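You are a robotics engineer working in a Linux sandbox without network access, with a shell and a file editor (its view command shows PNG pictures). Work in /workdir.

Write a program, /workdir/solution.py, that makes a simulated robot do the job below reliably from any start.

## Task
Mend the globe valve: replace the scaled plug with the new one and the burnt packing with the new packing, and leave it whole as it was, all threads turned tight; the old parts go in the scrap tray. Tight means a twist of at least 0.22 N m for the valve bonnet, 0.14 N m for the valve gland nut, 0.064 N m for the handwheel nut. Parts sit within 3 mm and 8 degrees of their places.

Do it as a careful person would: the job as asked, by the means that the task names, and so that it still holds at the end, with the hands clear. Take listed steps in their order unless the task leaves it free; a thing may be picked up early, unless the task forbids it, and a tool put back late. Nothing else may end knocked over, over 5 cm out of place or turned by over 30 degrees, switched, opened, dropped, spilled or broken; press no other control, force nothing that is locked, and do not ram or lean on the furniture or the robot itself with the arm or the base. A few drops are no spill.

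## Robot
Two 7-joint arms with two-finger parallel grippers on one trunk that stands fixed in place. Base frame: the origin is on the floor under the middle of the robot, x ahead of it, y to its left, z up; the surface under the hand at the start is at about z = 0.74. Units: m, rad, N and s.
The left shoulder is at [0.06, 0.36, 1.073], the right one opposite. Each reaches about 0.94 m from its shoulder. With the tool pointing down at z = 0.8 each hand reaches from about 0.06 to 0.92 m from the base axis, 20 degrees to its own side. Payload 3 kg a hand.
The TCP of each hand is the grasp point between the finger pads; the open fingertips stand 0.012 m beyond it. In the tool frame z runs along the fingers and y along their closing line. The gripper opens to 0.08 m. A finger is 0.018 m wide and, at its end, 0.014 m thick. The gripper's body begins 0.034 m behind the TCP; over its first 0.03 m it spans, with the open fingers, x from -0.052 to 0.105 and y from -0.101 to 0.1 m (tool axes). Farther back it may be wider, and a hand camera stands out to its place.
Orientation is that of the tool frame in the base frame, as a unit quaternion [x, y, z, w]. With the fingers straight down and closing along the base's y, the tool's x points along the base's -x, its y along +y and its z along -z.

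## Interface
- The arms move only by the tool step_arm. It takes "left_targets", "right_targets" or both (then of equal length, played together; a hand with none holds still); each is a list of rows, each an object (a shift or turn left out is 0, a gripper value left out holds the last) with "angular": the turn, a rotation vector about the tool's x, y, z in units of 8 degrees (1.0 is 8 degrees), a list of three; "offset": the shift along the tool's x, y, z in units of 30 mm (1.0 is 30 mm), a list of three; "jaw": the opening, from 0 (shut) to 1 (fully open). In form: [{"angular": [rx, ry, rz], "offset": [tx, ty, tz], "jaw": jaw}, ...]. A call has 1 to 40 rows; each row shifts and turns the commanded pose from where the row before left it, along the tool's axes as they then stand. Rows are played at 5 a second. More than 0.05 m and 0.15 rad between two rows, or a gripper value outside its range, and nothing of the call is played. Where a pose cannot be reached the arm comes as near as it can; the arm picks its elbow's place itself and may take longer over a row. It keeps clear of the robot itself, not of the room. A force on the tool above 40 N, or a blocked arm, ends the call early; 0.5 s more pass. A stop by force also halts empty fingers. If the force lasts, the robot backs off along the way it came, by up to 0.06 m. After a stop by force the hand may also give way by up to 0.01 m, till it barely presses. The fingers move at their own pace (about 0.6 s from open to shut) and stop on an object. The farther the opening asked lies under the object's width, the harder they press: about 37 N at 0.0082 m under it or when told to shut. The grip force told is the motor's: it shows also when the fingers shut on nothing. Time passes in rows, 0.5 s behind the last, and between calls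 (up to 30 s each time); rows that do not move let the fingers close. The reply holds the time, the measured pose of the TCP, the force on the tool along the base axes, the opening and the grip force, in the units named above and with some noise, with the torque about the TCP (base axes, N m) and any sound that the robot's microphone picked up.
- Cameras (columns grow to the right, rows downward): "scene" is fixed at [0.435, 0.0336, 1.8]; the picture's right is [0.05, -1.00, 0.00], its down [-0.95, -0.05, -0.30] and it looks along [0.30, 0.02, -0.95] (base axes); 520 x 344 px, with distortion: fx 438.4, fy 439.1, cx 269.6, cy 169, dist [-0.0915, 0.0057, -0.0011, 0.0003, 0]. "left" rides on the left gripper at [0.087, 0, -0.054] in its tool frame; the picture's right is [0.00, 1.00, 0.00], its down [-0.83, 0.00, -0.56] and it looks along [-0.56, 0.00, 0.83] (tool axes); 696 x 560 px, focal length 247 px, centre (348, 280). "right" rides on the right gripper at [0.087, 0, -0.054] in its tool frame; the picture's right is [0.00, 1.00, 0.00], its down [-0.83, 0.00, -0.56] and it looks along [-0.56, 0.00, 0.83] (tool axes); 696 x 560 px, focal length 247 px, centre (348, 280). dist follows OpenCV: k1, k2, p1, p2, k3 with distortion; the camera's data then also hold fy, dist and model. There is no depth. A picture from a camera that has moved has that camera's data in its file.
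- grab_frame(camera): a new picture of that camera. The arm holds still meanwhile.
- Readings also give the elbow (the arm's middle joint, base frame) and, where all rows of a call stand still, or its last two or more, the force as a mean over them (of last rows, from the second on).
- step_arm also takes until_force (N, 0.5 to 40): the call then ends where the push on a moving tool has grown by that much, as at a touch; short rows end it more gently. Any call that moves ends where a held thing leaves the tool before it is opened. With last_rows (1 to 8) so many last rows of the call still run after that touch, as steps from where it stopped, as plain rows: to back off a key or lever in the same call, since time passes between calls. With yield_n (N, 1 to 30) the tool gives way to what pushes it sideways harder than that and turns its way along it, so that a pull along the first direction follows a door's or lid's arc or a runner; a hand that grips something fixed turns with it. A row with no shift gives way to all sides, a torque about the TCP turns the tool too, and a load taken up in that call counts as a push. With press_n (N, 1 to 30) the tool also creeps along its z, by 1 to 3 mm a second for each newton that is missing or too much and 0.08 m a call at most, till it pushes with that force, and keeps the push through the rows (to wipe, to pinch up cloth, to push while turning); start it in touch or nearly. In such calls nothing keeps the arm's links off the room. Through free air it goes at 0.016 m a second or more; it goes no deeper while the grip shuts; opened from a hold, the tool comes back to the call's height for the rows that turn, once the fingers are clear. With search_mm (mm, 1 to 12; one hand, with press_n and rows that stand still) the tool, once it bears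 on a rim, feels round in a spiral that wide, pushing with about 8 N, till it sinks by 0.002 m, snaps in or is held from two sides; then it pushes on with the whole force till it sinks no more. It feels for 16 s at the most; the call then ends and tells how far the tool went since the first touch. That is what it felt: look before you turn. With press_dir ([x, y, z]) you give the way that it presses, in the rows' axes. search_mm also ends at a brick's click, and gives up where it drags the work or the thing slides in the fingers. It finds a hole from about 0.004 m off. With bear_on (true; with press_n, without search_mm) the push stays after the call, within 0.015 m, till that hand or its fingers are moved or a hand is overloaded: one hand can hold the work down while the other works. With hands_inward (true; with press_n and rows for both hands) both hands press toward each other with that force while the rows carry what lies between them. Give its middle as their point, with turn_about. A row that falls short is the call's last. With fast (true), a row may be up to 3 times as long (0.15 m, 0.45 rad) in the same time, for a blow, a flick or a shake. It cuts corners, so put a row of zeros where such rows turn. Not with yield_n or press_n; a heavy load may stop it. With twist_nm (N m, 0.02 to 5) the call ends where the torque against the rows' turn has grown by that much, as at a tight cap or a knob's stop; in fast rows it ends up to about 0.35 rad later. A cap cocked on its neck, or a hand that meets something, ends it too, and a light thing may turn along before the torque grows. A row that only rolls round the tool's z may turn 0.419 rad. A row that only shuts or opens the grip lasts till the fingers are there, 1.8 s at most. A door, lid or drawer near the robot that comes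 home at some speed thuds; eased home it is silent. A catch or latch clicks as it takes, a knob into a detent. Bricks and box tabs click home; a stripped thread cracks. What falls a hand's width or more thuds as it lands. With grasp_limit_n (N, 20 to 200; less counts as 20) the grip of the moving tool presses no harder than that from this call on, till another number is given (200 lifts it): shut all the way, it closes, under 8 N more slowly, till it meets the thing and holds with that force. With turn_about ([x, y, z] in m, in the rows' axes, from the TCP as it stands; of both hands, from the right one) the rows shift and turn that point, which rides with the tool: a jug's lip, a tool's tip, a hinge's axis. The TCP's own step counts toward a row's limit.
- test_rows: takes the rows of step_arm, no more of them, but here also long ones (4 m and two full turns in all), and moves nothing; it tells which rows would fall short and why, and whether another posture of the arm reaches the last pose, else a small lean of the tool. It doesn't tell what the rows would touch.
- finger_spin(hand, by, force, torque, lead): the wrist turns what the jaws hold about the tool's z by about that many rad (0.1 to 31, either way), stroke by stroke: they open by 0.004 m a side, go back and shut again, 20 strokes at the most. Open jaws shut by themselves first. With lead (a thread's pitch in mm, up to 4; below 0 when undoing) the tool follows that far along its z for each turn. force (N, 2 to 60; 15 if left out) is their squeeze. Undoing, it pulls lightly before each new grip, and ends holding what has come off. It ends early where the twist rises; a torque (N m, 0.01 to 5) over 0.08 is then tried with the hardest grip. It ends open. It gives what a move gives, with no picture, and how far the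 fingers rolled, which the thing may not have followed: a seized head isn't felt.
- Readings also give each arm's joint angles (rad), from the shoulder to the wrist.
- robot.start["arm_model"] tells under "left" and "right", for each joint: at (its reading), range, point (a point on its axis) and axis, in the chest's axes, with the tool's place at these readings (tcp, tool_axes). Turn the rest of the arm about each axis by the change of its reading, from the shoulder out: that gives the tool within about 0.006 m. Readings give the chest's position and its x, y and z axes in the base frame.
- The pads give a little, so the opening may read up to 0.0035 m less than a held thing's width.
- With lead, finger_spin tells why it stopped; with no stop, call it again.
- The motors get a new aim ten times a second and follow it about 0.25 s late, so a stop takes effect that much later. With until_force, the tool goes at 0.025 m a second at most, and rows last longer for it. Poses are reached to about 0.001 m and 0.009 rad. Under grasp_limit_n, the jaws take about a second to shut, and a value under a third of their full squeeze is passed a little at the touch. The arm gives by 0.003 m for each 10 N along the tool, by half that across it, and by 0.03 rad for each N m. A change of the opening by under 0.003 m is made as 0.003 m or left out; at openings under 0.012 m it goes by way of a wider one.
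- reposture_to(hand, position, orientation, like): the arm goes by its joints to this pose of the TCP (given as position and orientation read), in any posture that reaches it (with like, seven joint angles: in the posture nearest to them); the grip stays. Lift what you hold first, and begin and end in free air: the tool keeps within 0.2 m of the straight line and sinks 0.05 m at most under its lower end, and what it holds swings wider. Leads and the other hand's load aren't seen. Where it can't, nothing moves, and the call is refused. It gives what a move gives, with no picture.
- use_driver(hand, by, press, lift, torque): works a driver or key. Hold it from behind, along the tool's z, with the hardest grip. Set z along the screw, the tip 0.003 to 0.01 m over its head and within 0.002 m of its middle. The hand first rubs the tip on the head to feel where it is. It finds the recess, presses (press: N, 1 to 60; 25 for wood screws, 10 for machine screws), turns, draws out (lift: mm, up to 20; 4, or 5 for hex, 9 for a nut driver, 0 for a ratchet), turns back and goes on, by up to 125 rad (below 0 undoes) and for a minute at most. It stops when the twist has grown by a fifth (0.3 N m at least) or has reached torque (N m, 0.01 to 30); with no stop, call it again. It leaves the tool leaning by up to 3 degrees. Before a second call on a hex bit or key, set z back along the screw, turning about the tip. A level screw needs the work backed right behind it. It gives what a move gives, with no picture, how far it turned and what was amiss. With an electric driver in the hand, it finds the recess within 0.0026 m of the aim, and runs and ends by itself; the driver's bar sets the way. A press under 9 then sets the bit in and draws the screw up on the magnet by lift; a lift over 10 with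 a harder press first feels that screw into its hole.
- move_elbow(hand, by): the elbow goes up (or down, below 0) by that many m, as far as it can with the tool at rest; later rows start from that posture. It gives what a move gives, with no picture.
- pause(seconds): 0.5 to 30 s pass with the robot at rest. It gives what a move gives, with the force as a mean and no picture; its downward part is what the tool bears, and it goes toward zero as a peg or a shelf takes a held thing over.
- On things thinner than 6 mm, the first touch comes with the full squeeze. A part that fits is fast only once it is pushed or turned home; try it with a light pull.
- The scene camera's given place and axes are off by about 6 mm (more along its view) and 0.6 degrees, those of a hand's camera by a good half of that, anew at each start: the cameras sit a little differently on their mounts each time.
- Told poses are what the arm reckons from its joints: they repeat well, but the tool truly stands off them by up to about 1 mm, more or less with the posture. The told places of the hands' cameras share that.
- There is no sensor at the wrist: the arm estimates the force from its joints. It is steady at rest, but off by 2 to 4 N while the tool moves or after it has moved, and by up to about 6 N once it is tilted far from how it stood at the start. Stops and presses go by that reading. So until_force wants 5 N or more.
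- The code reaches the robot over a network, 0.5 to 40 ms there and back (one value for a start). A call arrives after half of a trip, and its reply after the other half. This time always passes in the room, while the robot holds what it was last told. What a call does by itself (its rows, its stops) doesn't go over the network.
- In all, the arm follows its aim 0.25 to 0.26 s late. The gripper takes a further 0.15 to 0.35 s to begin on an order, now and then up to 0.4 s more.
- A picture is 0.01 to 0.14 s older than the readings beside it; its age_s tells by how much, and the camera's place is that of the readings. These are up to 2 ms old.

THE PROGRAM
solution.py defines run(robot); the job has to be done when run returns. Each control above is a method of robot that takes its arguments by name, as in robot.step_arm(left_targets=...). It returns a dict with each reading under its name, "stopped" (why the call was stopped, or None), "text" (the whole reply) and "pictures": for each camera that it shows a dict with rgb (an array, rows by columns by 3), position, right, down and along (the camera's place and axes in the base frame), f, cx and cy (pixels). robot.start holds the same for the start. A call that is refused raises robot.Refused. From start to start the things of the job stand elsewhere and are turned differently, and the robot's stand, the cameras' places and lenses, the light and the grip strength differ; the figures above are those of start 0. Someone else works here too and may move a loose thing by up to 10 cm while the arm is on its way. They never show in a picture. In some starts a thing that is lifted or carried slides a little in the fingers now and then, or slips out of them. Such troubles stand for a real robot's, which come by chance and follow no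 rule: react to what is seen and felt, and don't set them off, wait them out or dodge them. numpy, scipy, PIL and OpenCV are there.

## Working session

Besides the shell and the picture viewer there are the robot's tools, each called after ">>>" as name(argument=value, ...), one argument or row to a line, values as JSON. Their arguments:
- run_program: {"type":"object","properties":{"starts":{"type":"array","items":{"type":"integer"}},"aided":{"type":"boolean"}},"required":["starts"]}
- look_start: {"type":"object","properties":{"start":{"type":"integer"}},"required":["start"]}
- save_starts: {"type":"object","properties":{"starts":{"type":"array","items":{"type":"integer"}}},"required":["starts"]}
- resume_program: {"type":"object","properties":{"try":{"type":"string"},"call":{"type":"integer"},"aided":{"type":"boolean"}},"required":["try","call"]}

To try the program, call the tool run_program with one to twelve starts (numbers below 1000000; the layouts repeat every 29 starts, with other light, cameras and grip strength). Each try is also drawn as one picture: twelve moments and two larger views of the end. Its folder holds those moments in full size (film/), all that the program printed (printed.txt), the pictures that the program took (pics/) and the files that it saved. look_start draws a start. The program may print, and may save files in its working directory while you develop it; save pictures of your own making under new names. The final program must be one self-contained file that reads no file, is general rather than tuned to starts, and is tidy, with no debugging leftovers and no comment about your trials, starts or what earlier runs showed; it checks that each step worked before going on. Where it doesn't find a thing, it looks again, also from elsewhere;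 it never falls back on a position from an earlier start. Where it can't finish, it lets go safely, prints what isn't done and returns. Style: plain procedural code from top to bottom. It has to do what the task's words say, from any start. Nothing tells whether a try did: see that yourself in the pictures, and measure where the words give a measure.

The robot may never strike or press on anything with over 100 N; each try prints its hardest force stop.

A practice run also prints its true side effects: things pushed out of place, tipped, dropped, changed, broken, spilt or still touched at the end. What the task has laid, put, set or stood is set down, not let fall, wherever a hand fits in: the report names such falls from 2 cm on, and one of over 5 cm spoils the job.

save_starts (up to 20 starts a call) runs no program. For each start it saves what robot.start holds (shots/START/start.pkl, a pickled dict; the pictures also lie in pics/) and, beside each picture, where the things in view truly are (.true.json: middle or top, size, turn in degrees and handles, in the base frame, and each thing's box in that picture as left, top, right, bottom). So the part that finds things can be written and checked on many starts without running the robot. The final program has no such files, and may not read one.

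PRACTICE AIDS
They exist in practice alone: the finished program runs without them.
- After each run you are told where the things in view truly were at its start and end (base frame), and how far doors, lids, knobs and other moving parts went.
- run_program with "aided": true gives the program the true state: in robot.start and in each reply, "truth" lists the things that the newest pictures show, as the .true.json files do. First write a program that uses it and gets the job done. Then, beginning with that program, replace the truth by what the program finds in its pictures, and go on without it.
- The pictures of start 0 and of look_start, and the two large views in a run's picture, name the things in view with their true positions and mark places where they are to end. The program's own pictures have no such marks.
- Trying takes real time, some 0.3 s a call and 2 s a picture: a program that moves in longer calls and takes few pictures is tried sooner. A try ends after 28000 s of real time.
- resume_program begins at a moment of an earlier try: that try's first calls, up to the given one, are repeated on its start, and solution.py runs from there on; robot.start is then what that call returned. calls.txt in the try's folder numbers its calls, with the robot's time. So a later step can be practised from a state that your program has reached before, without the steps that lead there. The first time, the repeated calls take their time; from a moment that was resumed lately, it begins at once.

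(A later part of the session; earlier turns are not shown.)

```bash
cd /workdir && echo '{}' > dev/cfg.json && rm -rf src_049 && cp -r src src_049 && sh dev/build.sh final && wc -l solution.py && python -c "import ast;ast.parse(open('solution.py').read())" && grep -nE "open\(|pickle|truth|import |print\(" solution.py; cat src/d_see.py src/d_search.py
```

```text
unused set()
lines 1879 long []
1879 solution.py
2:import re
3:from itertools import product
5:import cv2
6:import numpy as np
7:from scipy.optimize import least_squares
8:from scipy.spatial.transform import Rotation
342:            print(f'The {hand} arm keeps its posture: {setback}.')
1137:    print(f'The {name} is nowhere to be seen.')
1818:            print(f'Setback while trying to {task}: {setback}.')
1856:            print(f'Setback while drawing back: {setback}.')
1875:            print('Not done: ' + '; '.join(task for task, *_ in STEPS[index:]) + '.')
1878:        print('The valve is mended.')


# ---------------------------------------------------------------- pictures

def view_of(picture, camera, point, axes):
    """A picture taken with the tool at this pose: the camera's place and maps of the colours and edges."""
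    colours = cv2.GaussianBlur(picture['rgb'].astype(np.float32), (0, 0), 0.7) / camera['white']
    tones = np.sqrt(colours + 0.05)
    vivid = tones + CHROMA * (tones - tones.mean(2, keepdims=True))
    dx, dy = (cv2.Sobel(vivid, cv2.CV_32F, *order, scale=0.125) for order in ((1, 0), (0, 1)))
    edges = np.dstack([(dx * dx - dy * dy).mean(2), (2 * dx * dy).mean(2), (dx * dx + dy * dy).mean(2)])
    grain = cv2.GaussianBlur(edges[..., :2] / (edges[..., 2:] + FAINT ** 2), (0, 0), 0.6)
    logs = np.log(colours + 0.02)
    hues = np.dstack([logs.mean(2), logs[..., 0] - logs[..., 1], logs[..., 1] - logs[..., 2]])
    return dict(eye=point + axes @ camera['place'], axes=axes @ camera['axes'], focal=picture['f'],
                centre=np.array([picture['cx'], picture['cy']]) - 0.5, hues=hues, edges=edges, grain=grain,
                clear=np.ones(colours.shape[:2], np.float32))


def project(view, points):
    local = (points - view['eye']) @ view['axes']
    return view['centre'] + view['focal'] * local[..., :2] / np.maximum(local[..., 2:], 1e-3)


def sample(image, pixels, method=cv2.INTER_LINEAR):
    """Values of an image at an array of pixels with one or two leading axes."""
    if pixels.ndim == 2:
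        return sample(image, pixels[None], method)[0]
    return cv2.remap(image, np.asarray(pixels, np.float32), None, method)


def hull(pixels):
    return cv2.convexHull(pixels.clip(-3000, 3000).round().astype(np.int32))


def blank_out(view, points):
    points = points[(points - view['eye']) @ view['axes'][:, 2] > 0.01]
    if len(points):
        cv2.fillConvexPoly(view['clear'], hull(project(view, points)), 0)


def look(hand):
    """A new view from a hand, with the parts of it that the hands hide left out."""
    call('pause', seconds=0.5)
    view = view_of(call('grab_frame', camera=hand)['pictures'][hand], cameras[hand], *tool(hand))
    for which in {hand, link['holding'] or hand}:
        (point, axes), fingers = tool(which), finger_points(reading(which, 'opening'))
        for side in (-1, 1):
            for piece in (fingers[:, 2] >= -0.006, fingers[:, 2] <= -0.006):
                blank_out(view, point + fingers[piece & (side * fingers[:, 1] > 0)] @ axes.T)
        blank_out(view, point + box_points((-0.03, 0.03), (-0.1, 0.1), (-0.08, -0.03)) @ axes.T)
    return view


def novelty(hues, first):
    """How surely each pixel differs from an earlier view from the same place, from 0 to 1."""
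    square = np.ones((3, 3))
    beyond = np.maximum(hues - cv2.dilate(first, square), cv2.erode(first, square) - hues).clip(0)
    change = cv2.GaussianBlur(np.linalg.norm(beyond / np.float32([0.1, 0.06, 0.08]), axis=2), (0, 0), 1.5)
    return cv2.dilate(1 - np.exp(-change ** 2), np.ones((5, 5)))


def likeness(hues, colour, shade=0.0):
    """How near some hues come to a colour in some depth of shadow, from 0 to 1."""
    mean, spread = np.float32(COLOURS[colour][:2])
    mean[0] -= shade
    return np.exp(-0.5 * (((hues - mean) / spread) ** 2).sum(-1))


# ---------------------------------------------------------------- fitting outlines to edges

def dashes(corners, spacing=0.0012):
    """An outline is a set of short dashes, each given by its two ends. These run along a path."""
    paths = [np.linspace(a, b, int(np.linalg.norm(np.subtract(b, a)) / spacing) + 2)
             for a, b in zip(corners, corners[1:])]
    return np.vstack([np.stack([path[:-1], path[1:]], 1) for path in paths])


def ring(radius, z, spacing=0.0012):
    angles = np.linspace(0, TURN, int(TURN * radius / spacing) + 8)
    path = np.column_stack([radius * np.cos(angles), radius * np.sin(angles), np.full(len(angles), z)])
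    return np.stack([path[:-1], path[1:]], 1)


def unhidden(sections, outline, eye):
    """The dashes that a turned shape does not hide from the eye."""
    solid = np.zeros((800, 140), np.uint8)
    for section in sections:
        cv2.fillPoly(solid, [np.round(4000 * section).astype(np.int32)], 1)
    solid = cv2.erode(solid, np.ones((3, 3), np.uint8))
    middle = outline.mean(1)
    way = (eye - middle) / np.linalg.norm(eye - middle, axis=1, keepdims=True)
    rays = middle[:, None] + way[:, None] * np.arange(0.001, 0.09, 0.001)[:, None]
    places = 4000 * np.dstack([np.hypot(rays[..., 0], rays[..., 1]), rays[..., 2]])
    return outline[~sample(solid, places, cv2.INTER_NEAREST).any(1)]


def turned_outline(sections, eye):
    """The rims and the sides of a turned shape as seen from a point in its own frame."""
    outline = [ring(radius, z) for section in sections for radius, z in section if radius > 0]
    toward, away = np.arctan2(eye[1], eye[0]), np.hypot(eye[0], eye[1])
    for section in sections:
        for (r0, z0), (r1, z1) in zip(section, section[1:]):
            if z1 > z0 + 0.002:
                cosine = (r0 + (r1 - r0) / (z1 - z0) * (eye[2] - z0)) / max(away, 1e-6)
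                for angle in toward + np.array([-1, 1]) * np.arccos(cosine) if abs(cosine) < 1 else []:
                    outline.append(dashes([r0 * heading(angle) + UP * z0, r1 * heading(angle) + UP * z1]))
    return unhidden(sections, np.vstack(outline), eye)


def normals_of(pixels):
    """Unit normals of projected dashes, and their doubled angles as the edge maps hold them."""
    angle = np.arctan2(*(pixels[:, 0] - pixels[:, 1]).T * [[-1], [1]])
    return np.column_stack([np.cos(angle), np.sin(angle)]), np.column_stack([np.cos(2 * angle), np.sin(2 * angle)])


def match(view, outline, shifts):
    """How well an outline lies on edges of the picture, from -1 to 1, for each of some shifts."""
    ends = project(view, outline + shifts.mean(0))
    lengths = np.linalg.norm(ends[:, 0] - ends[:, 1], axis=1)
    middles, moves = (np.float32(points @ view['axes']).T for points in (outline.mean(1) - view['eye'], shifts))
    x, y, depth = middles[:, None] + moves[..., None]
    scale = np.float32(view['focal']) / np.maximum(depth, 1e-3)
    pixels = cv2.merge([x * scale + float(view['centre'][0]), y * scale + float(view['centre'][1])])
    weights = sample(view['clear'], pixels) * np.float32(lengths / lengths.sum())
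    grain = (sample(view['grain'], pixels) * weights[..., None]).reshape(len(shifts), -1)
    return grain @ normals_of(ends)[1].ravel() / np.maximum(weights.sum(1), 0.6)


def snap(view, pixels, reach):
    """For each projected dash, the best edge across it: its pixel, the normal and a weight."""
    middle, (normal, doubled) = pixels.mean(1), normals_of(pixels)
    steps = np.arange(-reach, reach + 0.1, 0.25)
    edges = sample(view['edges'], middle[:, None] + steps[:, None] * normal[:, None], cv2.INTER_CUBIC)
    strength = (edges[..., :2] * doubled[:, None]).sum(2).clip(0)
    inner = strength[:, 1:-1]
    worth = (inner >= strength[:, :-2]) * (inner > strength[:, 2:]) * inner / (inner + 4 * FAINT ** 2)
    best = (worth * np.exp(-(steps[1:-1] / reach) ** 2)).argmax(1)
    weight = worth[np.arange(len(best)), best] * sample(view['clear'], middle)
    return middle + steps[1:-1][best, None] * normal, normal, weight


def settle(view, outline_of, guess, spread):
    """Adjusts some values, each free by about its spread, till the outline lies on the edges."""
    values = guess = np.array(guess, float)
    for reach in (3.5, 2.5, 1.75, 1.75):
        target, normal, weight = snap(view, project(view, outline_of(values)), reach)

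        def errors(trial):
            misses = ((project(view, outline_of(trial).mean(1)) - target) * normal).sum(1)
            return np.append(weight * misses / (1 + misses ** 2) ** 0.25, 2 * (trial - guess) / spread)
        values = least_squares(errors, values, x_scale=spread, max_nfev=8).x
    return values


def grid(reach, spacing, height=0.0):
    return box_points((-reach, reach), (-reach, reach), (-height, height), spacing)


def pad_outline(opening):
    """The straight edges of the two black pads, in the tool's frame."""
    pad = np.vstack([dashes(np.array(path) / 1000 + PAD_SHIFT, 0.0007) for path in (
        [(9, 1.8, 12), (9, 9.38, 12), (9, 9.38, -2.4)],
        [(7, 7.96, -3.39), (-7.44, 7.96, -3.39), (-7.44, -0.24, -3.39), (-7.44, -0.24, 1.6)])]) + [0, opening / 2, 0]
    return np.vstack([pad, pad * [1, -1, 1]])


def calibrate(hand):
    """Finds how the camera really sits on the hand from where it sees the pads. False if it can't make them out."""
    picture = call('grab_frame', camera=hand)['pictures'][hand]
    point, axes = tool(hand)
    camera = {'place': axes.T @ (picture['position'] - point),
              'axes': axes.T @ np.column_stack([picture['right'], picture['down'], picture['along']]),
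              'white': np.median(picture['rgb'][:280].reshape(-1, 3), 0).astype(np.float32)}
    view = view_of(picture, camera, np.zeros(3), np.eye(3))
    pads, shifts = pad_outline(reading(hand, 'opening')), grid(0.013, 0.001, 0.013)
    scores = np.concatenate([match(view, pads[::2], some) for some in np.array_split(shifts, 4)])

    def roll(values):
        return Rotation.from_rotvec(values[3] * camera['axes'][:, 2]).as_matrix()
    values = settle(view, lambda trial: pads @ roll(trial).T + trial[:3], [*shifts[scores.argmax()], 0],
                    np.full(4, 0.01))
    camera.update(place=roll(values).T @ (camera['place'] - values[:3]), axes=roll(values).T @ camera['axes'])
    if scores.max() > 0.6:
        cameras[hand] = camera
    return hand in cameras


# ---------------------------------------------------------------- looking about

def within_reach(hand, point):
    """A point, or the nearest one to it over which the hand can stand upright."""
    away = distance(hand, point)
    return point + (np.clip(away, 0.33, 0.75) - away) * heading(bearing(hand, point))


def look_from(hand, point, yaw=0.0):
    """A view with the open hand upright at or near a point."""
    travel(hand, make_pose(within_reach(hand, point), yaw), 0.08)
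    return look(hand)


def look_at(point, turn=0.0):
    """A view of a place on the table from as low as there is room for."""
    hand = min(SIDE, key=lambda hand: distance(hand, point))
    yaw = bearing(hand, point) + turn * SIDE[hand]
    over = within_reach(hand, np.array([*point[:2], TABLE]) - 0.02 * heading(yaw))
    heights = [z for z in (0.08, 0.11, 0.15) if room(make_pose(over + UP * z, yaw), 0.08) > 0.025]
    return look_from(hand, over + UP * min(heights, default=0.24), yaw)


def look_round(turn=0.0):
    """Views of the table on both sides of the valve and in front of it; those seen before tell what is new."""
    views = [look_from(hand, scene['lookout'] + [x, y, 0], turn * SIDE[hand]) for hand, x, y in (
        ('left', -0.2, 0.3), ('left', -0.02, 0.33), ('left', -0.05, 0.12), ('left', -0.25, 0.05),
        ('right', -0.2, -0.2), ('right', -0.03, -0.2))]
    for view, first in zip(views, [] if turn else scene.get('first views', [])):
        view['new'] = novelty(view['hues'], first)
    return views


def search_valve():
    """Looks for the valve with both hands, from one place after another."""
    for ahead, aside in ((0.46, -0.14), (0.40, -0.26), (0.55, -0.05)):
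        views = []
        for hand in SIDE:
            point = link['shoulder'][hand] + [ahead, aside * SIDE[hand], -0.03]
            travel(hand, make_pose(point, 0.0), 0.08)
            if hand in cameras or calibrate(hand):
                views.append(look(hand))
        if len(views) == 2 and find_valve(views, np.array([0.65, 0, TABLE]), 0.35):
            lost.pop('valve', None)
            return
    raise Setback('the valve is not to be seen')


def search_tray():
    for turn in (0.0, 0.4):
        if find_tray(look_round(turn), scene['valve'], 0.55):
            lost.pop('tray', None)
            return
    raise Setback('the scrap tray is not to be seen')


def seen_on_valve(name):
    """Looks from two sides whether a part is on the valve, and notes its height there."""
    hand = valve_hands()[0]
    for turn in (0.0, -0.7):
        view = over_valve(hand, SPINDLE_TIP + 0.03, bearing(hand, scene['valve']) + turn * SIDE[hand], 0.08)
        height = height_on_valve(view, name)
        if height is not None:
            note_fitted(name, height)
            return True
    return False


def felt_on_valve(name):
    """Pinches its way down the valve's axis for a part. One that hangs or leans there is set down on the table."""
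    hand, size, spindle = valve_hands()[0], PARTS[name], 'spindle' in fitted
    lowest = max(rest_height(name) + size['grip'], LOWEST_OVER_SPINDLE if spindle else 0.0)
    yaw, highest = bearing(hand, scene['valve']), max(valve_top() + min(size['tall'], 0.03), lowest)
    opening = 0.045 if 'wheel' in fitted else 0.08
    over_valve(hand, SPINDLE_TIP + 0.05, yaw, opening)
    for height in np.arange(lowest, highest + 0.013, 0.013)[::-1]:
        touched = feel(hand, make_pose(on_axis(height), yaw), force=8, step=0.005)
        width = set_jaws(hand, 0)
        if width < (0.75 * size['jaws'] if spindle else 0.003):
            set_jaws(hand, opening)
            if touched:
                break
        elif spindle and height == lowest and not touched:
            set_jaws(hand, clearing(name))
            note_fitted(name, rest_height(name))
            return True
        else:
            forget(name)
            held[hand] = dict(name=name, foot=UP * size['grip'], axes=DOWN, width=width)
            draw_off(hand)
            set_down(hand, free_spot([hand]))
            return True
    return False


def promising(views, name):
    """The places on the table where some views may show a part."""
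    places = likely_places([unexplained(view, name) for view in views], name, scene['valve'], 0.55, 10)
    return [fits[0][1] for fits in places[:4] if fits[0][0] > 0.15]


def inspect(name, places):
    """Takes a close look at some places. True if one shows a part beyond doubt; else the best sighting is noted."""
    best, sighting = 0.0, None
    for place in places:
        score = see_loose(look_at(place), name, place)
        if score:
            place = centre(name)
            score *= 0.75 ** sum(apart(pose, place) < 0.02 for pose in scene['blocked'])
        if score > PARTS[name]['least'] + 0.15:
            if name in ('nut', 'follower'):     # end on, they look much the same lying as standing
                see_loose(look_at(place, -1.2), name, place)
            return True
        if score > best:
            best, sighting = score, loose[name]
    if sighting:
        loose[name] = sighting
    return False


def search_table(name):
    """Looks all over the table for a part, and once more at a doubtful sighting."""
    doubtful = [centre(name)] if name in loose else []
    forget(name)
    for turn in (0.0, 0.4):
        inspect(name, promising(look_round(turn), name) + doubtful)
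        if name in loose:
            return
    print(f'The {name} is nowhere to be seen.')


def search(name):
    """Looks for something that is lost; for a part, round where it was last, on the valve and all over the table."""
    if name in ('valve', 'tray'):
        return search_valve() if name == 'valve' else search_tray()
    last = lost[name]
    if apart(last, scene['valve']) > 0.07 and inspect(name, [last]):
        return
    lost[name] = last
    if not (name != 'follower' and seen_on_valve(name)) and not felt_on_valve(name):
        search_table(name)


def survey():
    """Finds the valve, the tray, the leaflet, the bare parts of the table and the two spares."""
    search_valve()
    scene['lookout'] = scene['valve'] + UP * 0.25
    views = look_round()
    find_valve(best_views(views, scene['valve'] + UP * 0.1, 3), scene['valve'], 0.05)
    map_table(views)
    find_leaflet(views)
    if not find_tray(views, scene['valve'], 0.55):
        search_tray()
    for name in ('new plug', 'new packing'):
        if not inspect(name, promising(views, name)):
            search_table(name)
        if name not in loose:
            raise Setback(f'the {name} is not to be seen')
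    scene['first views'] = [view['hues'] for view in views]
```

```bash
cd /workdir && cat src/e_handle.py
```

```text
# ---------------------------------------------------------------- picking up and setting down

def clearing(name):
    """The opening with which the fingers pass round a part."""
    return min(PARTS[name]['jaws'] + CLEARANCE, 0.08)


def close_on(hand, name, foot, axes):
    """Shuts the fingers and notes how the part sits in them; the pads square it up as they close."""
    width, size, lying = set_jaws(hand, 0), PARTS[name], abs(axes[2, 2]) < 0.7
    point, tool_axes = tool(hand)
    middle, axes = tool_axes.T @ (middle_of(name, foot, axes) - point), tool_axes.T @ axes
    by_ends = abs(axes[1, 2]) > 0.7
    if lying and size['tall'] < 0.02:
        by_ends = abs(width - size['tall']) < abs(width - size['jaws'])
    if abs(width - size['tall' if by_ends else 'jaws']) > 0.004:
        set_jaws(hand, max(width + CLEARANCE, clearing(name)))
        scene['blocked'].append(aim[hand])
        lose(name, point)
        raise Setback(f'the fingers shut to {1000 * width:.1f} mm, which is not the {name}')
    if name in REVERSIBLE and axes[2, 2] > 0:
        axes = axes * [1, -1, -1]
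    squared = axes[:, 2] * ([0, 1, 0] if by_ends else [1, 0, 1])
    axes = Rotation.from_rotvec(swing(axes[:, 2], squared)).as_matrix() @ axes
    forget(name)
    held[hand] = dict(name=name, foot=middle * [1, 0, 1] - axes[:, 2] * size['tall'] / 2, axes=axes, width=width)


def width_across(name, axis):
    """How wide a part is between the pads, given its axis in the tool's frame."""
    return PARTS[name]['tall' if abs(axis[1]) > 0.7 else 'jaws']


def standing_tilt(axis):
    """The tilt of the tool at which a part stands upright, given its axis in the tool's frame."""
    return np.pi / 2 if abs(axis[1]) > 0.7 else np.arctan2(-axis[0], -axis[2])


def laying_tilt(standing):
    """The tilt of the tool at which a part lies, given that at which it stands."""
    return standing - np.copysign(np.pi / 2, standing)


def held_foot(hand):
    point, axes = tool(hand)
    return point + axes @ held[hand]['foot']


def let_go(hand):
    grip = held.pop(hand)
    set_jaws(hand, grip['width'] + CLEARANCE)


def carrying_pose(hand, foot, yaw):
    """The pose with this yaw that has the held part upright on that foot."""
    pose = make_pose(foot, yaw, standing_tilt(held[hand]['axes'][:, 2]))
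    return shifted(pose, -axes_of(pose) @ held[hand]['foot'])


def wrist_in_reach(hand, pose):
    fingers = axes_of(pose)[:, 2]
    wrist = pose[:3] - 0.207 * fingers - link['shoulder'][hand]
    along = wrist @ fingers
    return np.hypot(np.sqrt(wrist @ wrist - along ** 2) - 0.088, along) < REACH - 0.08


def awkwardness(hand, pose, opening, skip=None):
    """What a pose near the table costs: much where the hand barely fits, without end where it can't go."""
    if SIDE[hand] * pose[1] < -0.27 or not all(wrist_in_reach(hand, at_height(pose, z)) for z in (pose[2], TRAVEL)):
        return np.inf
    space, ahead = room(pose, opening, skip), bearing(hand, pose[:3])
    fingers = axes_of(pose)[:, 2]
    inward = np.hypot(*fingers[:2]) - fingers @ heading(ahead)
    cost = 0.2 * abs(pose[3] - ahead) + inward - 60 * min(space, 0.025) + TIGHT * (space < 0.004)
    return cost if space > -0.001 else np.inf


def first_reachable(hand, choices):
    """Of choices that begin with a cost and a pose, the cheapest that the arm can get to from above."""
    for choice in sorted(choices, key=lambda choice: choice[0])[:12]:
        if choice[0] < np.inf:
            go_home(OTHER[hand])
            high = max(aim[hand][2], TRAVEL)
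            if reachable(hand, at_height(aim[hand], high), at_height(choice[1], TRAVEL), choice[1]):
                return choice
    return None


def lowest_finger(pose):
    """How far the fingertips reach below the TCP."""
    return -(finger_points(0) @ axes_of(pose).T)[:, 2].min()


def grasp_point(name, yaw):
    """The point of a loose part that the pads should cover: near its top if it is long, else its middle."""
    part, size = loose[name], PARTS[name]
    axis = part['axes'][:, 2]
    near_top = size['tall'] > 0.02 and axis[2] > -0.7 and abs(axis @ heading(yaw + np.pi / 2)) < 0.7
    return part['foot'] + axis * (size['grip'] - 0.004 if near_top else size['tall'] / 2)


def grasp_pose(name, yaw, tilt, ahead):
    pose = make_pose(grasp_point(name, yaw) + ahead * heading(yaw), yaw, tilt)
    pose = shifted(pose, -0.004 * axes_of(pose)[:, 2])
    return at_height(pose, max(pose[2], loose[name]['floor'] + lowest_finger(pose) + 0.001))


def grasp_choices(hand, name):
    """Ways to take a loose part, in four ranks: straight from above, fit to stand it up with, other, and tight."""
    part, ranks = loose[name], ([], [], [], [])
    axis, middle = part['axes'][:, 2], mid_yaw(hand, part['foot'])
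    yaws = middle + np.radians(np.arange(-150, 151, 15))
    if abs(axis[2]) < 0.7:
        yaws = middle + wrap(np.arctan2(axis[1], axis[0]) + np.arange(4) * np.pi / 2 - middle)
    blocked = [bad for bad in scene['blocked'] if apart(bad, part['foot']) < 0.04]
    hemmed = blocked or gap(centre(name)[None], name)[0] < 0.02
    tilts = np.radians([0, 9, 14, 18, 22, 26, 35, 45, -9, -16, -22, -27, -32, -38, -48])
    for yaw, tilt, ahead in product(yaws[np.abs(yaws - middle) < 2.7], tilts, (0, -0.005, 0.005) if hemmed else (0,)):
        pose = grasp_pose(name, yaw, tilt, ahead)
        inside = axis @ axes_of(pose)
        needed = standing_tilt(-inside if name in REVERSIBLE and inside[2] > 0 else inside)
        opening = width_across(name, inside) + CLEARANCE
        tips = finger_points(opening) @ axes_of(pose).T + pose[:3]
        cost = awkwardness(hand, pose, opening, name) + 6 * np.mean(clutter_gap(tips) < -0.01) + 100 * abs(ahead)
        cost += sum(TIGHT if apart(bad, pose) < 0.003 else 1 for bad in blocked if abs(wrap(yaw - bad[3], np.pi)) < 0.6)
        rank = 0 if abs(needed) < 0.05 else 1 if (-1.45 if name == 'spindle' else -1.33) < needed < 0.82 else 2
        placing = tilt if rank == 0 else needed if rank == 1 else laying_tilt(needed)
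        ranks[3 if cost > TIGHT / 2 else rank].append((cost + 2 * abs(placing), pose, yaw, tilt, ahead))
    return ranks


def pick_up(hand, name, yaw, tilt, ahead):
    """Takes a loose part in a way that was planned for how it was last seen."""
    pose, before = grasp_pose(name, yaw, tilt, ahead), loose[name]
    opening = width_across(name, before['axes'][:, 2] @ axes_of(pose)) + CLEARANCE
    middle = centre(name)
    travel(hand, shifted(pose, UP * (0.05 + 0.06 * max(tilt, 0))), opening)
    if not see_loose(look(hand), name, middle):
        lose(name, middle)
        raise Setback(f'the {name} is not where it was')
    part = loose[name]
    axis, moved = part['axes'][:, 2], np.linalg.norm(centre(name) - middle)
    if moved > 0.015 or not same_way(name, axis, before['axes'][:, 2]):
        raise Setback(f'the {name} has moved')
    if abs(axis[2]) < 0.7:
        yaw += wrap(np.arctan2(axis[1], axis[0]) - yaw, np.pi / 2)
    pose = grasp_pose(name, yaw, tilt, ahead)
    glide(hand, shifted(pose, UP * 0.025))
    on_floor = pose[2] - lowest_finger(pose) < part['floor'] + 0.002
    if feel(hand, shifted(pose, -UP * 0.004 * on_floor), step=0.001 if on_floor else 0.004):
        if tool(hand)[0][2] - lowest_finger(pose) > grasp_point(name, yaw)[2] + 0.0005:
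            scene['blocked'].append(pose)
            raise Setback(f'something is in the way of the fingers at the {name}')
        move(hand, shifted(aim[hand], UP * min(0.0012, PARTS[name]['tall'] / 10)))
    close_on(hand, name, part['foot'], part['axes'])
    glide(hand, shifted(aim[hand], UP * 0.03))


def placing_pose(hand, spot, yaw, tilt):
    """The pose in which the held part is over a spot and either it or a fingertip touches down."""
    grip, pose = held[hand], make_pose(spot, yaw, tilt)
    foot, axes = axes_of(pose) @ grip['foot'], axes_of(pose) @ grip['axes']
    depth = max(underside(grip['name'], axes[:, 2]) - foot[2], lowest_finger(pose))
    return shifted(pose, UP * depth - middle_of(grip['name'], foot, axes) * [1, 1, 0])


def placing_tilts(hand):
    """Tilts of the tool for standing the held part, for laying it, and none; a squat part settles by itself."""
    upright = standing_tilt(held[hand]['axes'][:, 2])
    slacks = np.radians([0, 8, 15, 22] if PARTS[held[hand]['name']]['tall'] < 0.035 else [0])
    return [goal - np.clip(goal, -slack, slack) for goal in (upright, laying_tilt(upright)) for slack in slacks] + [0.0]


def placing_choices(hand, spot, tilt):
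    """Ways to set the held part down; one that will lie should have its foot pointing away from the arm."""
    choices, away = [], heading(bearing(hand, spot) + 0.7 * SIDE[hand])
    for yaw in mid_yaw(hand, spot) + np.radians(np.arange(-150, 151, 15)):
        pose = placing_pose(hand, spot, yaw, tilt)
        pointing = axes_of(pose) @ held[hand]['axes'][:, 2] @ away
        choices.append((awkwardness(hand, pose, held[hand]['width'] + CLEARANCE) + pointing, pose, yaw))
    return choices


def set_down(hand, spot, view=None):
    """Sets the held part on a spot of the table or the tray, upright if that can be done."""
    name = held[hand]['name']
    see_held(hand, view or look(hand))
    for tilt in placing_tilts(hand):
        choice = first_reachable(hand, placing_choices(hand, spot, tilt))
        if choice:
            break
    else:
        raise Setback(f'there is no way to set the {name} down')
    pose = choice[1]
    travel(hand, shifted(pose, UP * (0.018 + BONNET_HANG * (name == 'spindle') * (1 + (abs(tilt) > 0.3)))))
    feel(hand, shifted(pose, -UP * 0.008))
    opinions[name] = spot, [[(axes_of(pose) @ held[hand]['axes'][:, 2], 0.07)]]
    let_go(hand)
    lose(name, spot)
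    glide(hand, shifted(aim[hand], UP * (0.05 + 0.06 * max(tilt, 0))))
    if not see_loose(look(hand), name, spot):
        raise Setback(f'the {name} is not where it was set down')


def plan_grasp(name, hands, last_rank):
    """The best hand and way, up to a rank, to take a loose part that is wanted upright in one of some hands."""
    nearest = sorted(SIDE, key=lambda hand: distance(hand, loose[name]['foot']))
    ranks = {hand: grasp_choices(hand, name) for hand in SIDE}
    for rank, hand in [(0, hand) for hand in hands] + list(product(range(last_rank + 1), nearest)):
        choice = first_reachable(hand, ranks[hand][rank])
        if choice:
            return hand, name, *choice[2:]
    return None


def plan_step(name, hands):
    """A way to take a loose part or, if it is hemmed in, to take another one from beside it."""
    foot, axis = loose[name]['foot'], loose[name]['axes'][:, 2]
    beside = [other for other, part in loose.items() if other != name and not scrapped(other)
              and rod_gap(part['foot'][None], foot, axis, PARTS[name]['tall'], PARTS[other]['wide'] / 2)[0] < 0.03]
    for which, last_rank in [(name, 2), *((other, 2) for other in beside), (name, 3)]:
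        way = plan_grasp(which, hands, last_rank)
        if way:
            return way
    scene['blocked'].append(make_pose(centre(name), 0.0))
    lose(name, foot)
    raise Setback(f'there is no way to take hold of the {name}')


def fetch(name, hands, upright=True):
    """Gets a loose part into one of these hands, by way of a nearer spot if it has to be taken anew."""
    if name not in loose:
        lose(name, scene['valve'])
        raise Missing(f'the {name} has not been found')
    for _ in range(6):
        hand, taken, *way = plan_step(name, hands)
        pick_up(hand, taken, *way)
        if taken == name and hand in hands and (not upright or abs(standing_tilt(held[hand]['axes'][:, 2])) < 0.05):
            return hand
        set_down(hand, free_spot({hand, hands[0]}))
    raise Setback(f'the {name} does not come to stand')


def make_safe():
    """Lifts the hands clear, lets go of the wheel and sets down whatever is held."""
    for hand in SIDE:
        if hand != link['holding'] and hand not in link['home']:
            if hand not in held and reading(hand, 'finger_force') > 5:
                set_jaws(hand, reading(hand, 'opening') + CLEARANCE)
            rise(hand)
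    release_wheel()
    for hand in list(held):
        set_down(hand, free_spot([hand]))
```

```bash
cd /workdir && cat src/d_find.py
```

```text
# ---------------------------------------------------------------- finding things

def sections_of(heights):
    """The half sections of some parts that stand on one axis at these heights, in metres."""
    return [np.array(SECTIONS[name]) / 1000 + [0, z] for name, z in heights.items()]


def shape(name, bonnet_at=0.0):
    """The sections of a part that is off the valve. The spindle slides in its bonnet, which comes last."""
    return sections_of({name: 0.0, 'bonnet': bonnet_at} if name == 'spindle' else {name: 0.0})


def underside(name, axis):
    """How far a part reaches below its foot when its axis points this way."""
    radius, z = np.vstack(shape(name)).T
    return (radius * np.hypot(axis[0], axis[1]) - z * axis[2]).max()


def middle_of(name, foot, axes):
    return foot + axes[:, 2] * PARTS[name]['tall'] / 2


def centre(name):
    """The middle of a loose part."""
    return middle_of(name, loose[name]['foot'], loose[name]['axes'])


def level_map(middle, reach):
    """A square of points, level with and round a point, as rows along x and columns along y."""
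    steps = np.arange(-reach, reach, MAP_CELL)
    return middle + np.dstack(np.meshgrid(steps, steps, [0.0], indexing='ij'))


def candidates(views, colour, middle, reach, size):
    """Places level with a point where the views agree on a patch of a colour, the likeliest first."""
    points, total, weight = level_map(middle, reach), 0, 0
    for view in views:
        pixels = project(view, points)
        seen = sample(view['clear'], pixels) * (0.2 / np.linalg.norm(points - view['eye'], axis=2)) ** 2
        busy = cv2.GaussianBlur(np.linalg.norm(view['grain'], axis=2), (0, 0), 2) if size < 0.01 else 1
        alike = np.dstack([likeness(view['hues'], colour, shade) * busy * view.get('new', 1) for shade in SHADES])
        total, weight = total + seen[..., None] * sample(alike, pixels), weight + seen[..., None]
    near, round_about = (cv2.GaussianBlur(total / (weight + 0.1), (0, 0), k * size / MAP_CELL) for k in (1, 3))
    worth = (near - 1.5 * round_about).max(2)
    peaks = (worth == cv2.dilate(worth, np.ones((13, 13)))) & (worth > 0.01)
    return points[peaks][np.argsort(-worth[peaks])]


def best_views(views, point, count):
    """The views that show a point from nearest and are least hidden round it."""
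    def worth(view):
        clear = sample(view['clear'], project(view, point + grid(0.015, 0.005)))
        return clear.mean() / np.linalg.norm(view['eye'] - point)
    return sorted(views, key=worth)[-count:]


def scan(views, outlines, shifts):
    """The best match over some shifts, and that shift; each view has its own outline."""
    scores = [match(view, outline, shifts) for view, outline in zip(views, outlines)]
    scores = (np.mean(scores, 0) + np.max(scores, 0)) / 2
    return scores.max(), shifts[scores.argmax()]


def fit_rigid(views, outline, middle, shifts, yaws):
    """The match, place and yaw of an outline of straight edges."""
    best = (-1, middle, 0.0)
    for yaw in yaws:
        score, shift = scan(views, [outline @ spin(yaw).T + middle] * len(views), shifts)
        best = max(best, (score, middle + shift, yaw), key=lambda fit: fit[0])
    return best


def rectangle(x, y, z, spacing=0.003):
    return dashes([(-x, -y, z), (x, -y, z), (x, y, z), (-x, y, z), (-x, -y, z)], spacing)


def find_tray(views, middle, reach):
    rim = rectangle(*(TRAY_SIZE / 2 - 0.001), 0.021, 0.005)
    shifts, yaws = grid(0.024, 0.002), np.radians(np.arange(0, 180, 3))
    fits = [fit_rigid(best_views(views, point, 2), rim, point - UP * 0.01, shifts, yaws)
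            for point in candidates(views, 'yellow', middle + UP * 0.01, reach, 0.03)[:3]]
    score, middle, yaw = max(fits, key=lambda fit: fit[0], default=(0, None, None))
    if score > 0.3:
        scene['tray'] = middle, yaw
    return score > 0.3


def in_tray(point):
    middle, yaw = scene['tray']
    return (np.abs((point - middle) @ spin(yaw))[:2] < TRAY_SIZE / 2).all()


def find_leaflet(views):
    half = LEAFLET_WIDTH / 2
    corners = [(0.06, -half, 0.15), (0, -half, 0.001), (0, half, 0.001), (0.06, half, 0.15)]
    ahead, yaws = box_points((0.06, 0.35), (0, 0), (0, 0), 0.001), np.radians(np.arange(-25, 25, 0.5))
    score, middle, yaw = fit_rigid(views, dashes(corners[1:3], 0.006), scene['valve'], ahead, yaws)
    aside = np.outer(np.arange(-0.2, 0.2, 0.002), heading(yaw + np.pi / 2))
    if score > 0.3:
        scene['leaflet'] = fit_rigid(views, dashes(corners, 0.006), middle, aside, [yaw])[1:]


def map_table(views):
    """Notes for each place on the table how far it is from anything that is not bare table."""
    points = level_map(scene['valve'], 0.6)
    bare = np.max([sample(likeness(view['hues'], 'table') * view['clear'], project(view, points))
                   for view in views], 0)
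    bare = cv2.medianBlur((bare > 0.25).astype(np.uint8), 11)
    scene['bare'] = points[0, 0], MAP_CELL * cv2.distanceTransform(bare, cv2.DIST_L2, 5)


def fit_valve(views, foot, shifts):
    """The best match and shift of the valve as it is built up now, or with a lost part still on it; and the outline."""
    fits = []
    for extra in [{}] + [standing(name, rest_height(name)) for name in lost if name in PARTS]:
        sections = sections_of({'body': 0.0, **fitted, **extra})
        outlines = [turned_outline(sections, view['eye'] - foot) + foot for view in views]
        fits.append((*scan(views, [outline[::2] for outline in outlines], shifts), outlines[0]))
    return max(fits, key=lambda fit: fit[0])


def find_valve(views, middle, reach):
    """Looks for the valve, built up as far as it now is, within a reach of a point."""
    fits = [(0, middle)]
    for point in candidates(views, 'copper', middle + UP * 0.06, reach, 0.015)[:3]:
        foot = point - UP * 0.06
        score, shift, _ = fit_valve(views, foot, grid(0.04, 0.0012))
        fits.append((score, foot + shift))
    score, foot = max(fits, key=lambda fit: fit[0])
    if score > 0.3:
        scene['valve'] = foot
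        see_valve_yaw(views)
    return score > 0.3


def see_valve_yaw(views):
    clamps = np.vstack([rectangle(0.026, 0.0058, 0.065) + [0, y, 0] for y in (-0.0438, 0.0438)])
    outline = np.vstack([clamps, rectangle(0.044, 0.0695, 0.018)])
    score, _, yaw = fit_rigid(views, outline, scene['valve'], grid(0.002, 0.001), np.radians(np.arange(-90, 90)))
    if score > 0.3:
        scene['valve yaw'] = yaw


def see_valve(hand):
    """Returns a view of the valve, and finds its axis afresh unless a lost part may be hiding it."""
    view, foot = look(hand), scene['valve']
    score, shift, outline = fit_valve([view], foot, grid(0.008, 0.0007))
    if score < 0.3:
        if not find_valve([view], foot, 0.16):
            lost['valve'] = foot
            top = max(fitted, key=fitted.get, default=None)
            if top in REVERSIBLE:
                lose(top, foot)
        raise Setback('the valve is not where it was')
    if all('plug' in name for name in lost.keys() & PARTS.keys()):
        shift = settle(view, lambda trial: outline + trial, shift, np.array([0.003, 0.003, 0.0001]))
        scene['valve'] = foot + shift * [1, 1, 0]
    return view


def silhouette(view, sections, foot, axes):
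    """The pixels that a turned shape covers."""
    covered = np.zeros(view['clear'].shape, np.uint8)
    for section in sections:
        rims = [project(view, ring(radius, z, 0.004)[:, 0] @ axes.T + foot) for radius, z in section]
        for pair in zip(rims, rims[1:]):
            cv2.fillConvexPoly(covered, hull(np.vstack(pair)), 1)
    return covered


def unexplained(view, name):
    """A view without the things that might be mistaken for a part."""
    view, valve = {**view, 'clear': view['clear'].copy()}, scene['valve']
    solids = [(shape(other), part['foot'], part['axes']) for other, part in loose.items() if other != name]
    for solid in [(sections_of({'body': 0.0, **fitted}), valve, np.eye(3)), *solids]:
        view['clear'] *= 1 - cv2.dilate(silhouette(view, *solid), np.ones((7, 7)))
    for side in (-1, 1):
        clamp = box_points((-0.032, 0.032), (0.036 * side, 0.052 * side), (0.018, 0.071))
        blank_out(view, valve + clamp @ spin(scene['valve yaw']).T)
    if 'leaflet' in scene:
        middle, yaw = scene['leaflet']
        wedge = box_points((0, 0.16), (-LEAFLET_WIDTH / 2 - 0.01, LEAFLET_WIDTH / 2 + 0.01), (0, 0.1), 0.02)
        blank_out(view, middle + wedge[wedge[:, 0] >= 0.4 * wedge[:, 2]] @ spin(yaw).T)
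    return view


def tint(view, name, foot, axes):
    """How well a loose part's colour fills its silhouette and ends there, from 0 to 1. Steel is like the table."""
    inside, colour = silhouette(view, shape(name)[-1:], foot, axes), PARTS[name]['colour']
    outside = cv2.dilate(inside, np.ones((11, 11))) - cv2.dilate(inside, np.ones((5, 5)))
    regions = [view['hues'][region * view['clear'] > 0] for region in (inside, outside)]
    within, beyond = (np.array([likeness(hues, colour, shade).sum() / max(len(hues), 9) for shade in SHADES])
                      for hues in regions)
    return np.clip((within - beyond * (colour != 'steel')).max() / COLOURS[colour][2], 0, 1)


def height_on_valve(view, name):
    """The height at which the view shows a part on the valve, or None. The spindle is known by its bonnet."""
    valve, rest, fits = scene['valve'], rest_height(name), [(0.3, None)]
    shown = 'bonnet' if name == 'spindle' else name
    others = sections_of({'body': 0.0, **fitted})
    for z in np.arange(rest - 0.003, min(rest + 0.05, SPINDLE_TIP + 0.004), 0.0005):
        outline = turned_outline(sections_of({shown: standing(name, z)[shown]}), view['eye'] - valve)
        outline = unhidden(others, outline, view['eye'] - valve)
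        if len(outline):
            within = sample(view['hues'], project(view, valve + outline.mean(1) * [0.85, 0.85, 1]))
            coloured = min(max(likeness(within, PARTS[shown]['colour'], shade).mean() for shade in SHADES) / 0.25, 1)
            across = np.outer(np.linspace(-0.001, 0.001, 5), view['axes'][:, 0])
            fits.append((scan([view], [outline + valve], across)[0] * coloured, z))
    return max(fits, key=lambda fit: fit[0])[1]


def resting(name, point, tilt, toward):
    """Foot and axes of a part that rests over a point of a floor, with its axis tilted toward a heading."""
    axes = spin(toward) @ Rotation.from_rotvec([0, tilt, 0]).as_matrix()
    return point - axes[:, 2] * [1, 1, 0] * PARTS[name]['tall'] / 2 + UP * underside(name, axes[:, 2]), axes


def part_outline(view, name, foot, axes):
    """The outline of a loose part in its own frame; for the spindle, that of its bonnet."""
    return turned_outline(shape(name)[-1:], (view['eye'] - foot) @ axes)


def stances(name):
    """The tilts and headings in which a part may come to rest."""
    headings = np.arange(0, np.pi if name in REVERSIBLE else TURN, np.pi / 12)
    tilts = np.radians(LYING.get(name, [90]))
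    flipped = [(np.pi, 0.0)] if name in ('nut', 'gland') else []
    return [(0.0, 0.0)] + flipped + [(tilt, toward) for tilt in tilts for toward in headings]


def fit_loose(views, name, point, reach):
    """Fits of a part in each stance round a point, the best first: score, the point under it, tilt and heading."""
    point, fits = np.array([*point[:2], floor_under(point, 0.0) + 0.0045]), []
    shifts = grid(reach, 1.7 * np.linalg.norm(views[-1]['eye'] - point) / views[-1]['focal'])
    shifts = np.vstack([shifts - UP * 0.0045, shifts + UP * 0.0045])
    for tilt, toward in stances(name):
        foot, axes = resting(name, point, tilt, toward)
        outlines = [part_outline(view, name, foot, axes)[::2] @ axes.T + foot for view in views]
        score, shift = scan(views, outlines, shifts)
        score *= max(tint(view, name, foot + shift, axes) for view in views)
        fits.append((score, point + shift, tilt, toward))
        if len(fits) == 2 and max(fits[0][0], score) > 0.75:
            break
    return sorted(fits, key=lambda fit: -fit[0])


def floor_under(point, z):
    """The height of what a part rests on that is seen over a point at about a height."""
    if in_tray(point):
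        return FLOORS['tray']
    if (np.abs((point - scene['valve']) @ spin(scene['valve yaw']))[:2] < BASE_SIZE / 2).all():
        return FLOORS['base']
    return FLOORS['board' if z > TABLE + 0.006 and clutter_gap(point[None])[0] < 0.01 else 'table']


def refine(view, name, fit):
    """Makes a fit exact and puts it on a floor."""
    _, point, tilt, toward = fit
    outline = part_outline(view, name, *resting(name, point, tilt, toward))

    def placed(values):
        foot, axes = resting(name, values[:3], *values[3:])
        return outline @ axes.T + foot
    lying = 0 < tilt < np.pi
    play = [0.15 if lying and PARTS[name]['tall'] > 0.04 else 0.0001, 0.15 if lying else 0.0001]
    values = settle(view, placed, [*point, tilt, toward], np.array([0.01, 0.01, 0.01, *play]))
    floor = floor_under(values[:3], values[2])
    values[:3] += (values[:3] - view['eye']) * (floor - values[2]) / (values[2] - view['eye'][2])
    values = settle(view, placed, values, np.array([0.01, 0.01, 0.0001, *play]))
    score = match(view, placed(values), np.zeros((1, 3)))[0] * tint(view, name, *resting(name, values[:3], *values[3:]))
    return score, np.array([*values[:2], floor]), *values[3:]


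def likely_places(views, name, middle, reach, count):
    """For each patch of a part's colour its fits there, the best patch first."""
    level = np.array([*middle[:2], TABLE + 0.003 + min(PARTS[name]['tall'] / 2, 0.015)])
    points = candidates(views, PARTS[name]['colour'], level, reach, min(PARTS[name]['wide'] / 3, 0.009))
    points = [point for point in points[:60] if gap(point[None] + UP * 0.02, name)[0] > 0.005
              and 0.28 < min(distance(hand, point) for hand in SIDE) < 0.95]
    places = [fit_loose(best_views(views, point, 2), name, point, 0.01 + PARTS[name]['tall'] / 6)
              for point in points[:count]]
    return sorted(places, key=lambda fits: -fits[0][0])


def crispness(view, name, foot, axes):
    """Like the score of a fit, but faint edges count for less and long ones for more; it tells stances apart."""
    pixels = project(view, part_outline(view, name, foot, axes) @ axes.T + foot)
    strength = (sample(view['edges'], pixels.mean(1))[:, :2] * normals_of(pixels)[1]).sum(1).clip(0)
    lengths = np.linalg.norm(pixels[:, 0] - pixels[:, 1], axis=1) * sample(view['clear'], pixels.mean(1))
    usual = 3 * view['focal'] * (PARTS[name]['wide'] + PARTS[name]['tall']) / np.linalg.norm(foot - view['eye'])
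    return (0.3 + lengths @ (strength / (strength + CRISP ** 2) - 0.3) / usual) * tint(view, name, foot, axes)


def same_way(name, axis, other):
    return (abs(axis @ other) if name in REVERSIBLE else axis @ other) > 0.9


def agreed_fit(view, name, fits):
    """Of some fits at one place, the one that this look and the earlier ones at that place speak for most."""
    place, said = opinions.get(name, (None, []))
    if not said or apart(place, fits[0][1]) > 0.012:
        said = [[(UP, 0.03)]]
    poses = [resting(name, *fit[1:]) for fit in fits]
    worths = np.array([crispness(view, name, *pose) for pose in poses])
    axes = [pose[1][:, 2] for pose in poses]
    earlier = [sum(max(worth * same_way(name, axis, other) for other, worth in opinion) for opinion in said)
               for axis in axes]
    opinions[name] = fits[0][1], [*said, list(zip(axes, (worths - worths.max() + 0.15).clip(0)))]
    return fits[np.argmax(worths + earlier)]


def see_loose(view, name, near):
    """Finds a loose part exactly in a close view, at or about a point. Its score, or zero if it is not there."""
    view = unexplained(view, name)
    fits = [refine(view, name, fit) for fit in fit_loose([view], name, near, 0.014)[:8]]
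    if max(fit[0] for fit in fits) < 0.65:
        fits += [refine(view, name, fit) for some in likely_places([view], name, near, 0.13, 4)[:2] for fit in some[:6]]
    trust = [fit[0] * (1.5 if apart(fit[1], near) < 0.012 else 1) for fit in fits]
    score, place = fits[np.argmax(trust)][:2]
    if max(trust) < PARTS[name]['least']:
        return 0.0
    rivals = [fit for fit in fits if apart(fit[1], place) < 0.008 and fit[0] > score / 2]
    _, point, tilt, toward = agreed_fit(view, name, rivals)
    foot, axes = resting(name, point, tilt, toward)
    if name == 'wheel':
        axes = spin(spoke_yaw(view, foot + axes[:, 2] * 0.005) - toward) @ axes
    forget(name)
    loose[name] = {'foot': foot, 'axes': axes, 'floor': point[2]}
    return score


def spoke_yaw(view, middle):
    """The yaw of the handwheel's four spokes."""
    angles = np.radians(np.arange(360))
    rays = np.column_stack([np.cos(angles), np.sin(angles), 0 * angles])
    points = middle + UP * 0.0015 + rays * np.linspace(0.016, 0.019, 4)[:, None, None]
    red = likeness(sample(view['hues'], project(view, points)), 'red').mean(0)
    return np.angle(red @ np.exp(4j * angles)) / 4


def see_held(hand, view):
    """Corrects how the held part sits in the fingers, if the view shows that it has slid or swung between the pads."""
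    grip, (point, axes) = held[hand], tool(hand)
    name, pivot = grip['name'], np.array([0, 0, 0.005])
    upright = (axes @ grip['axes'])[2, 2] > 0.7
    eye = ((view['eye'] - point) @ axes - grip['foot']) @ grip['axes']
    outline, limit = turned_outline(shape(name, -BONNET_HANG * upright), eye), 24 if upright else 39
    slides, fits = box_points((-0.008, 0.008), (0, 0), (-0.003, 0.02), 0.0005), []
    for angle in np.radians(np.arange(-limit, limit + 1, 3)):
        turn = Rotation.from_rotvec([0, angle, 0]).as_matrix()
        foot, inside = pivot + turn @ (grip['foot'] - pivot), turn @ grip['axes']
        scores = match(view, (outline @ inside.T + foot) @ axes.T + point, slides @ axes.T)
        scores -= 0.2 * (np.abs(slides[:, 0]) > 0.0002) + 0.12 * (angle != 0) + 8 * np.abs(slides[:, 2])
        fits.append((scores.max(), foot + slides[scores.argmax()], inside))
    score, foot, inside = max(fits, key=lambda fit: fit[0])
    if score > 0.25:
        grip.update(foot=foot, axes=inside)
```

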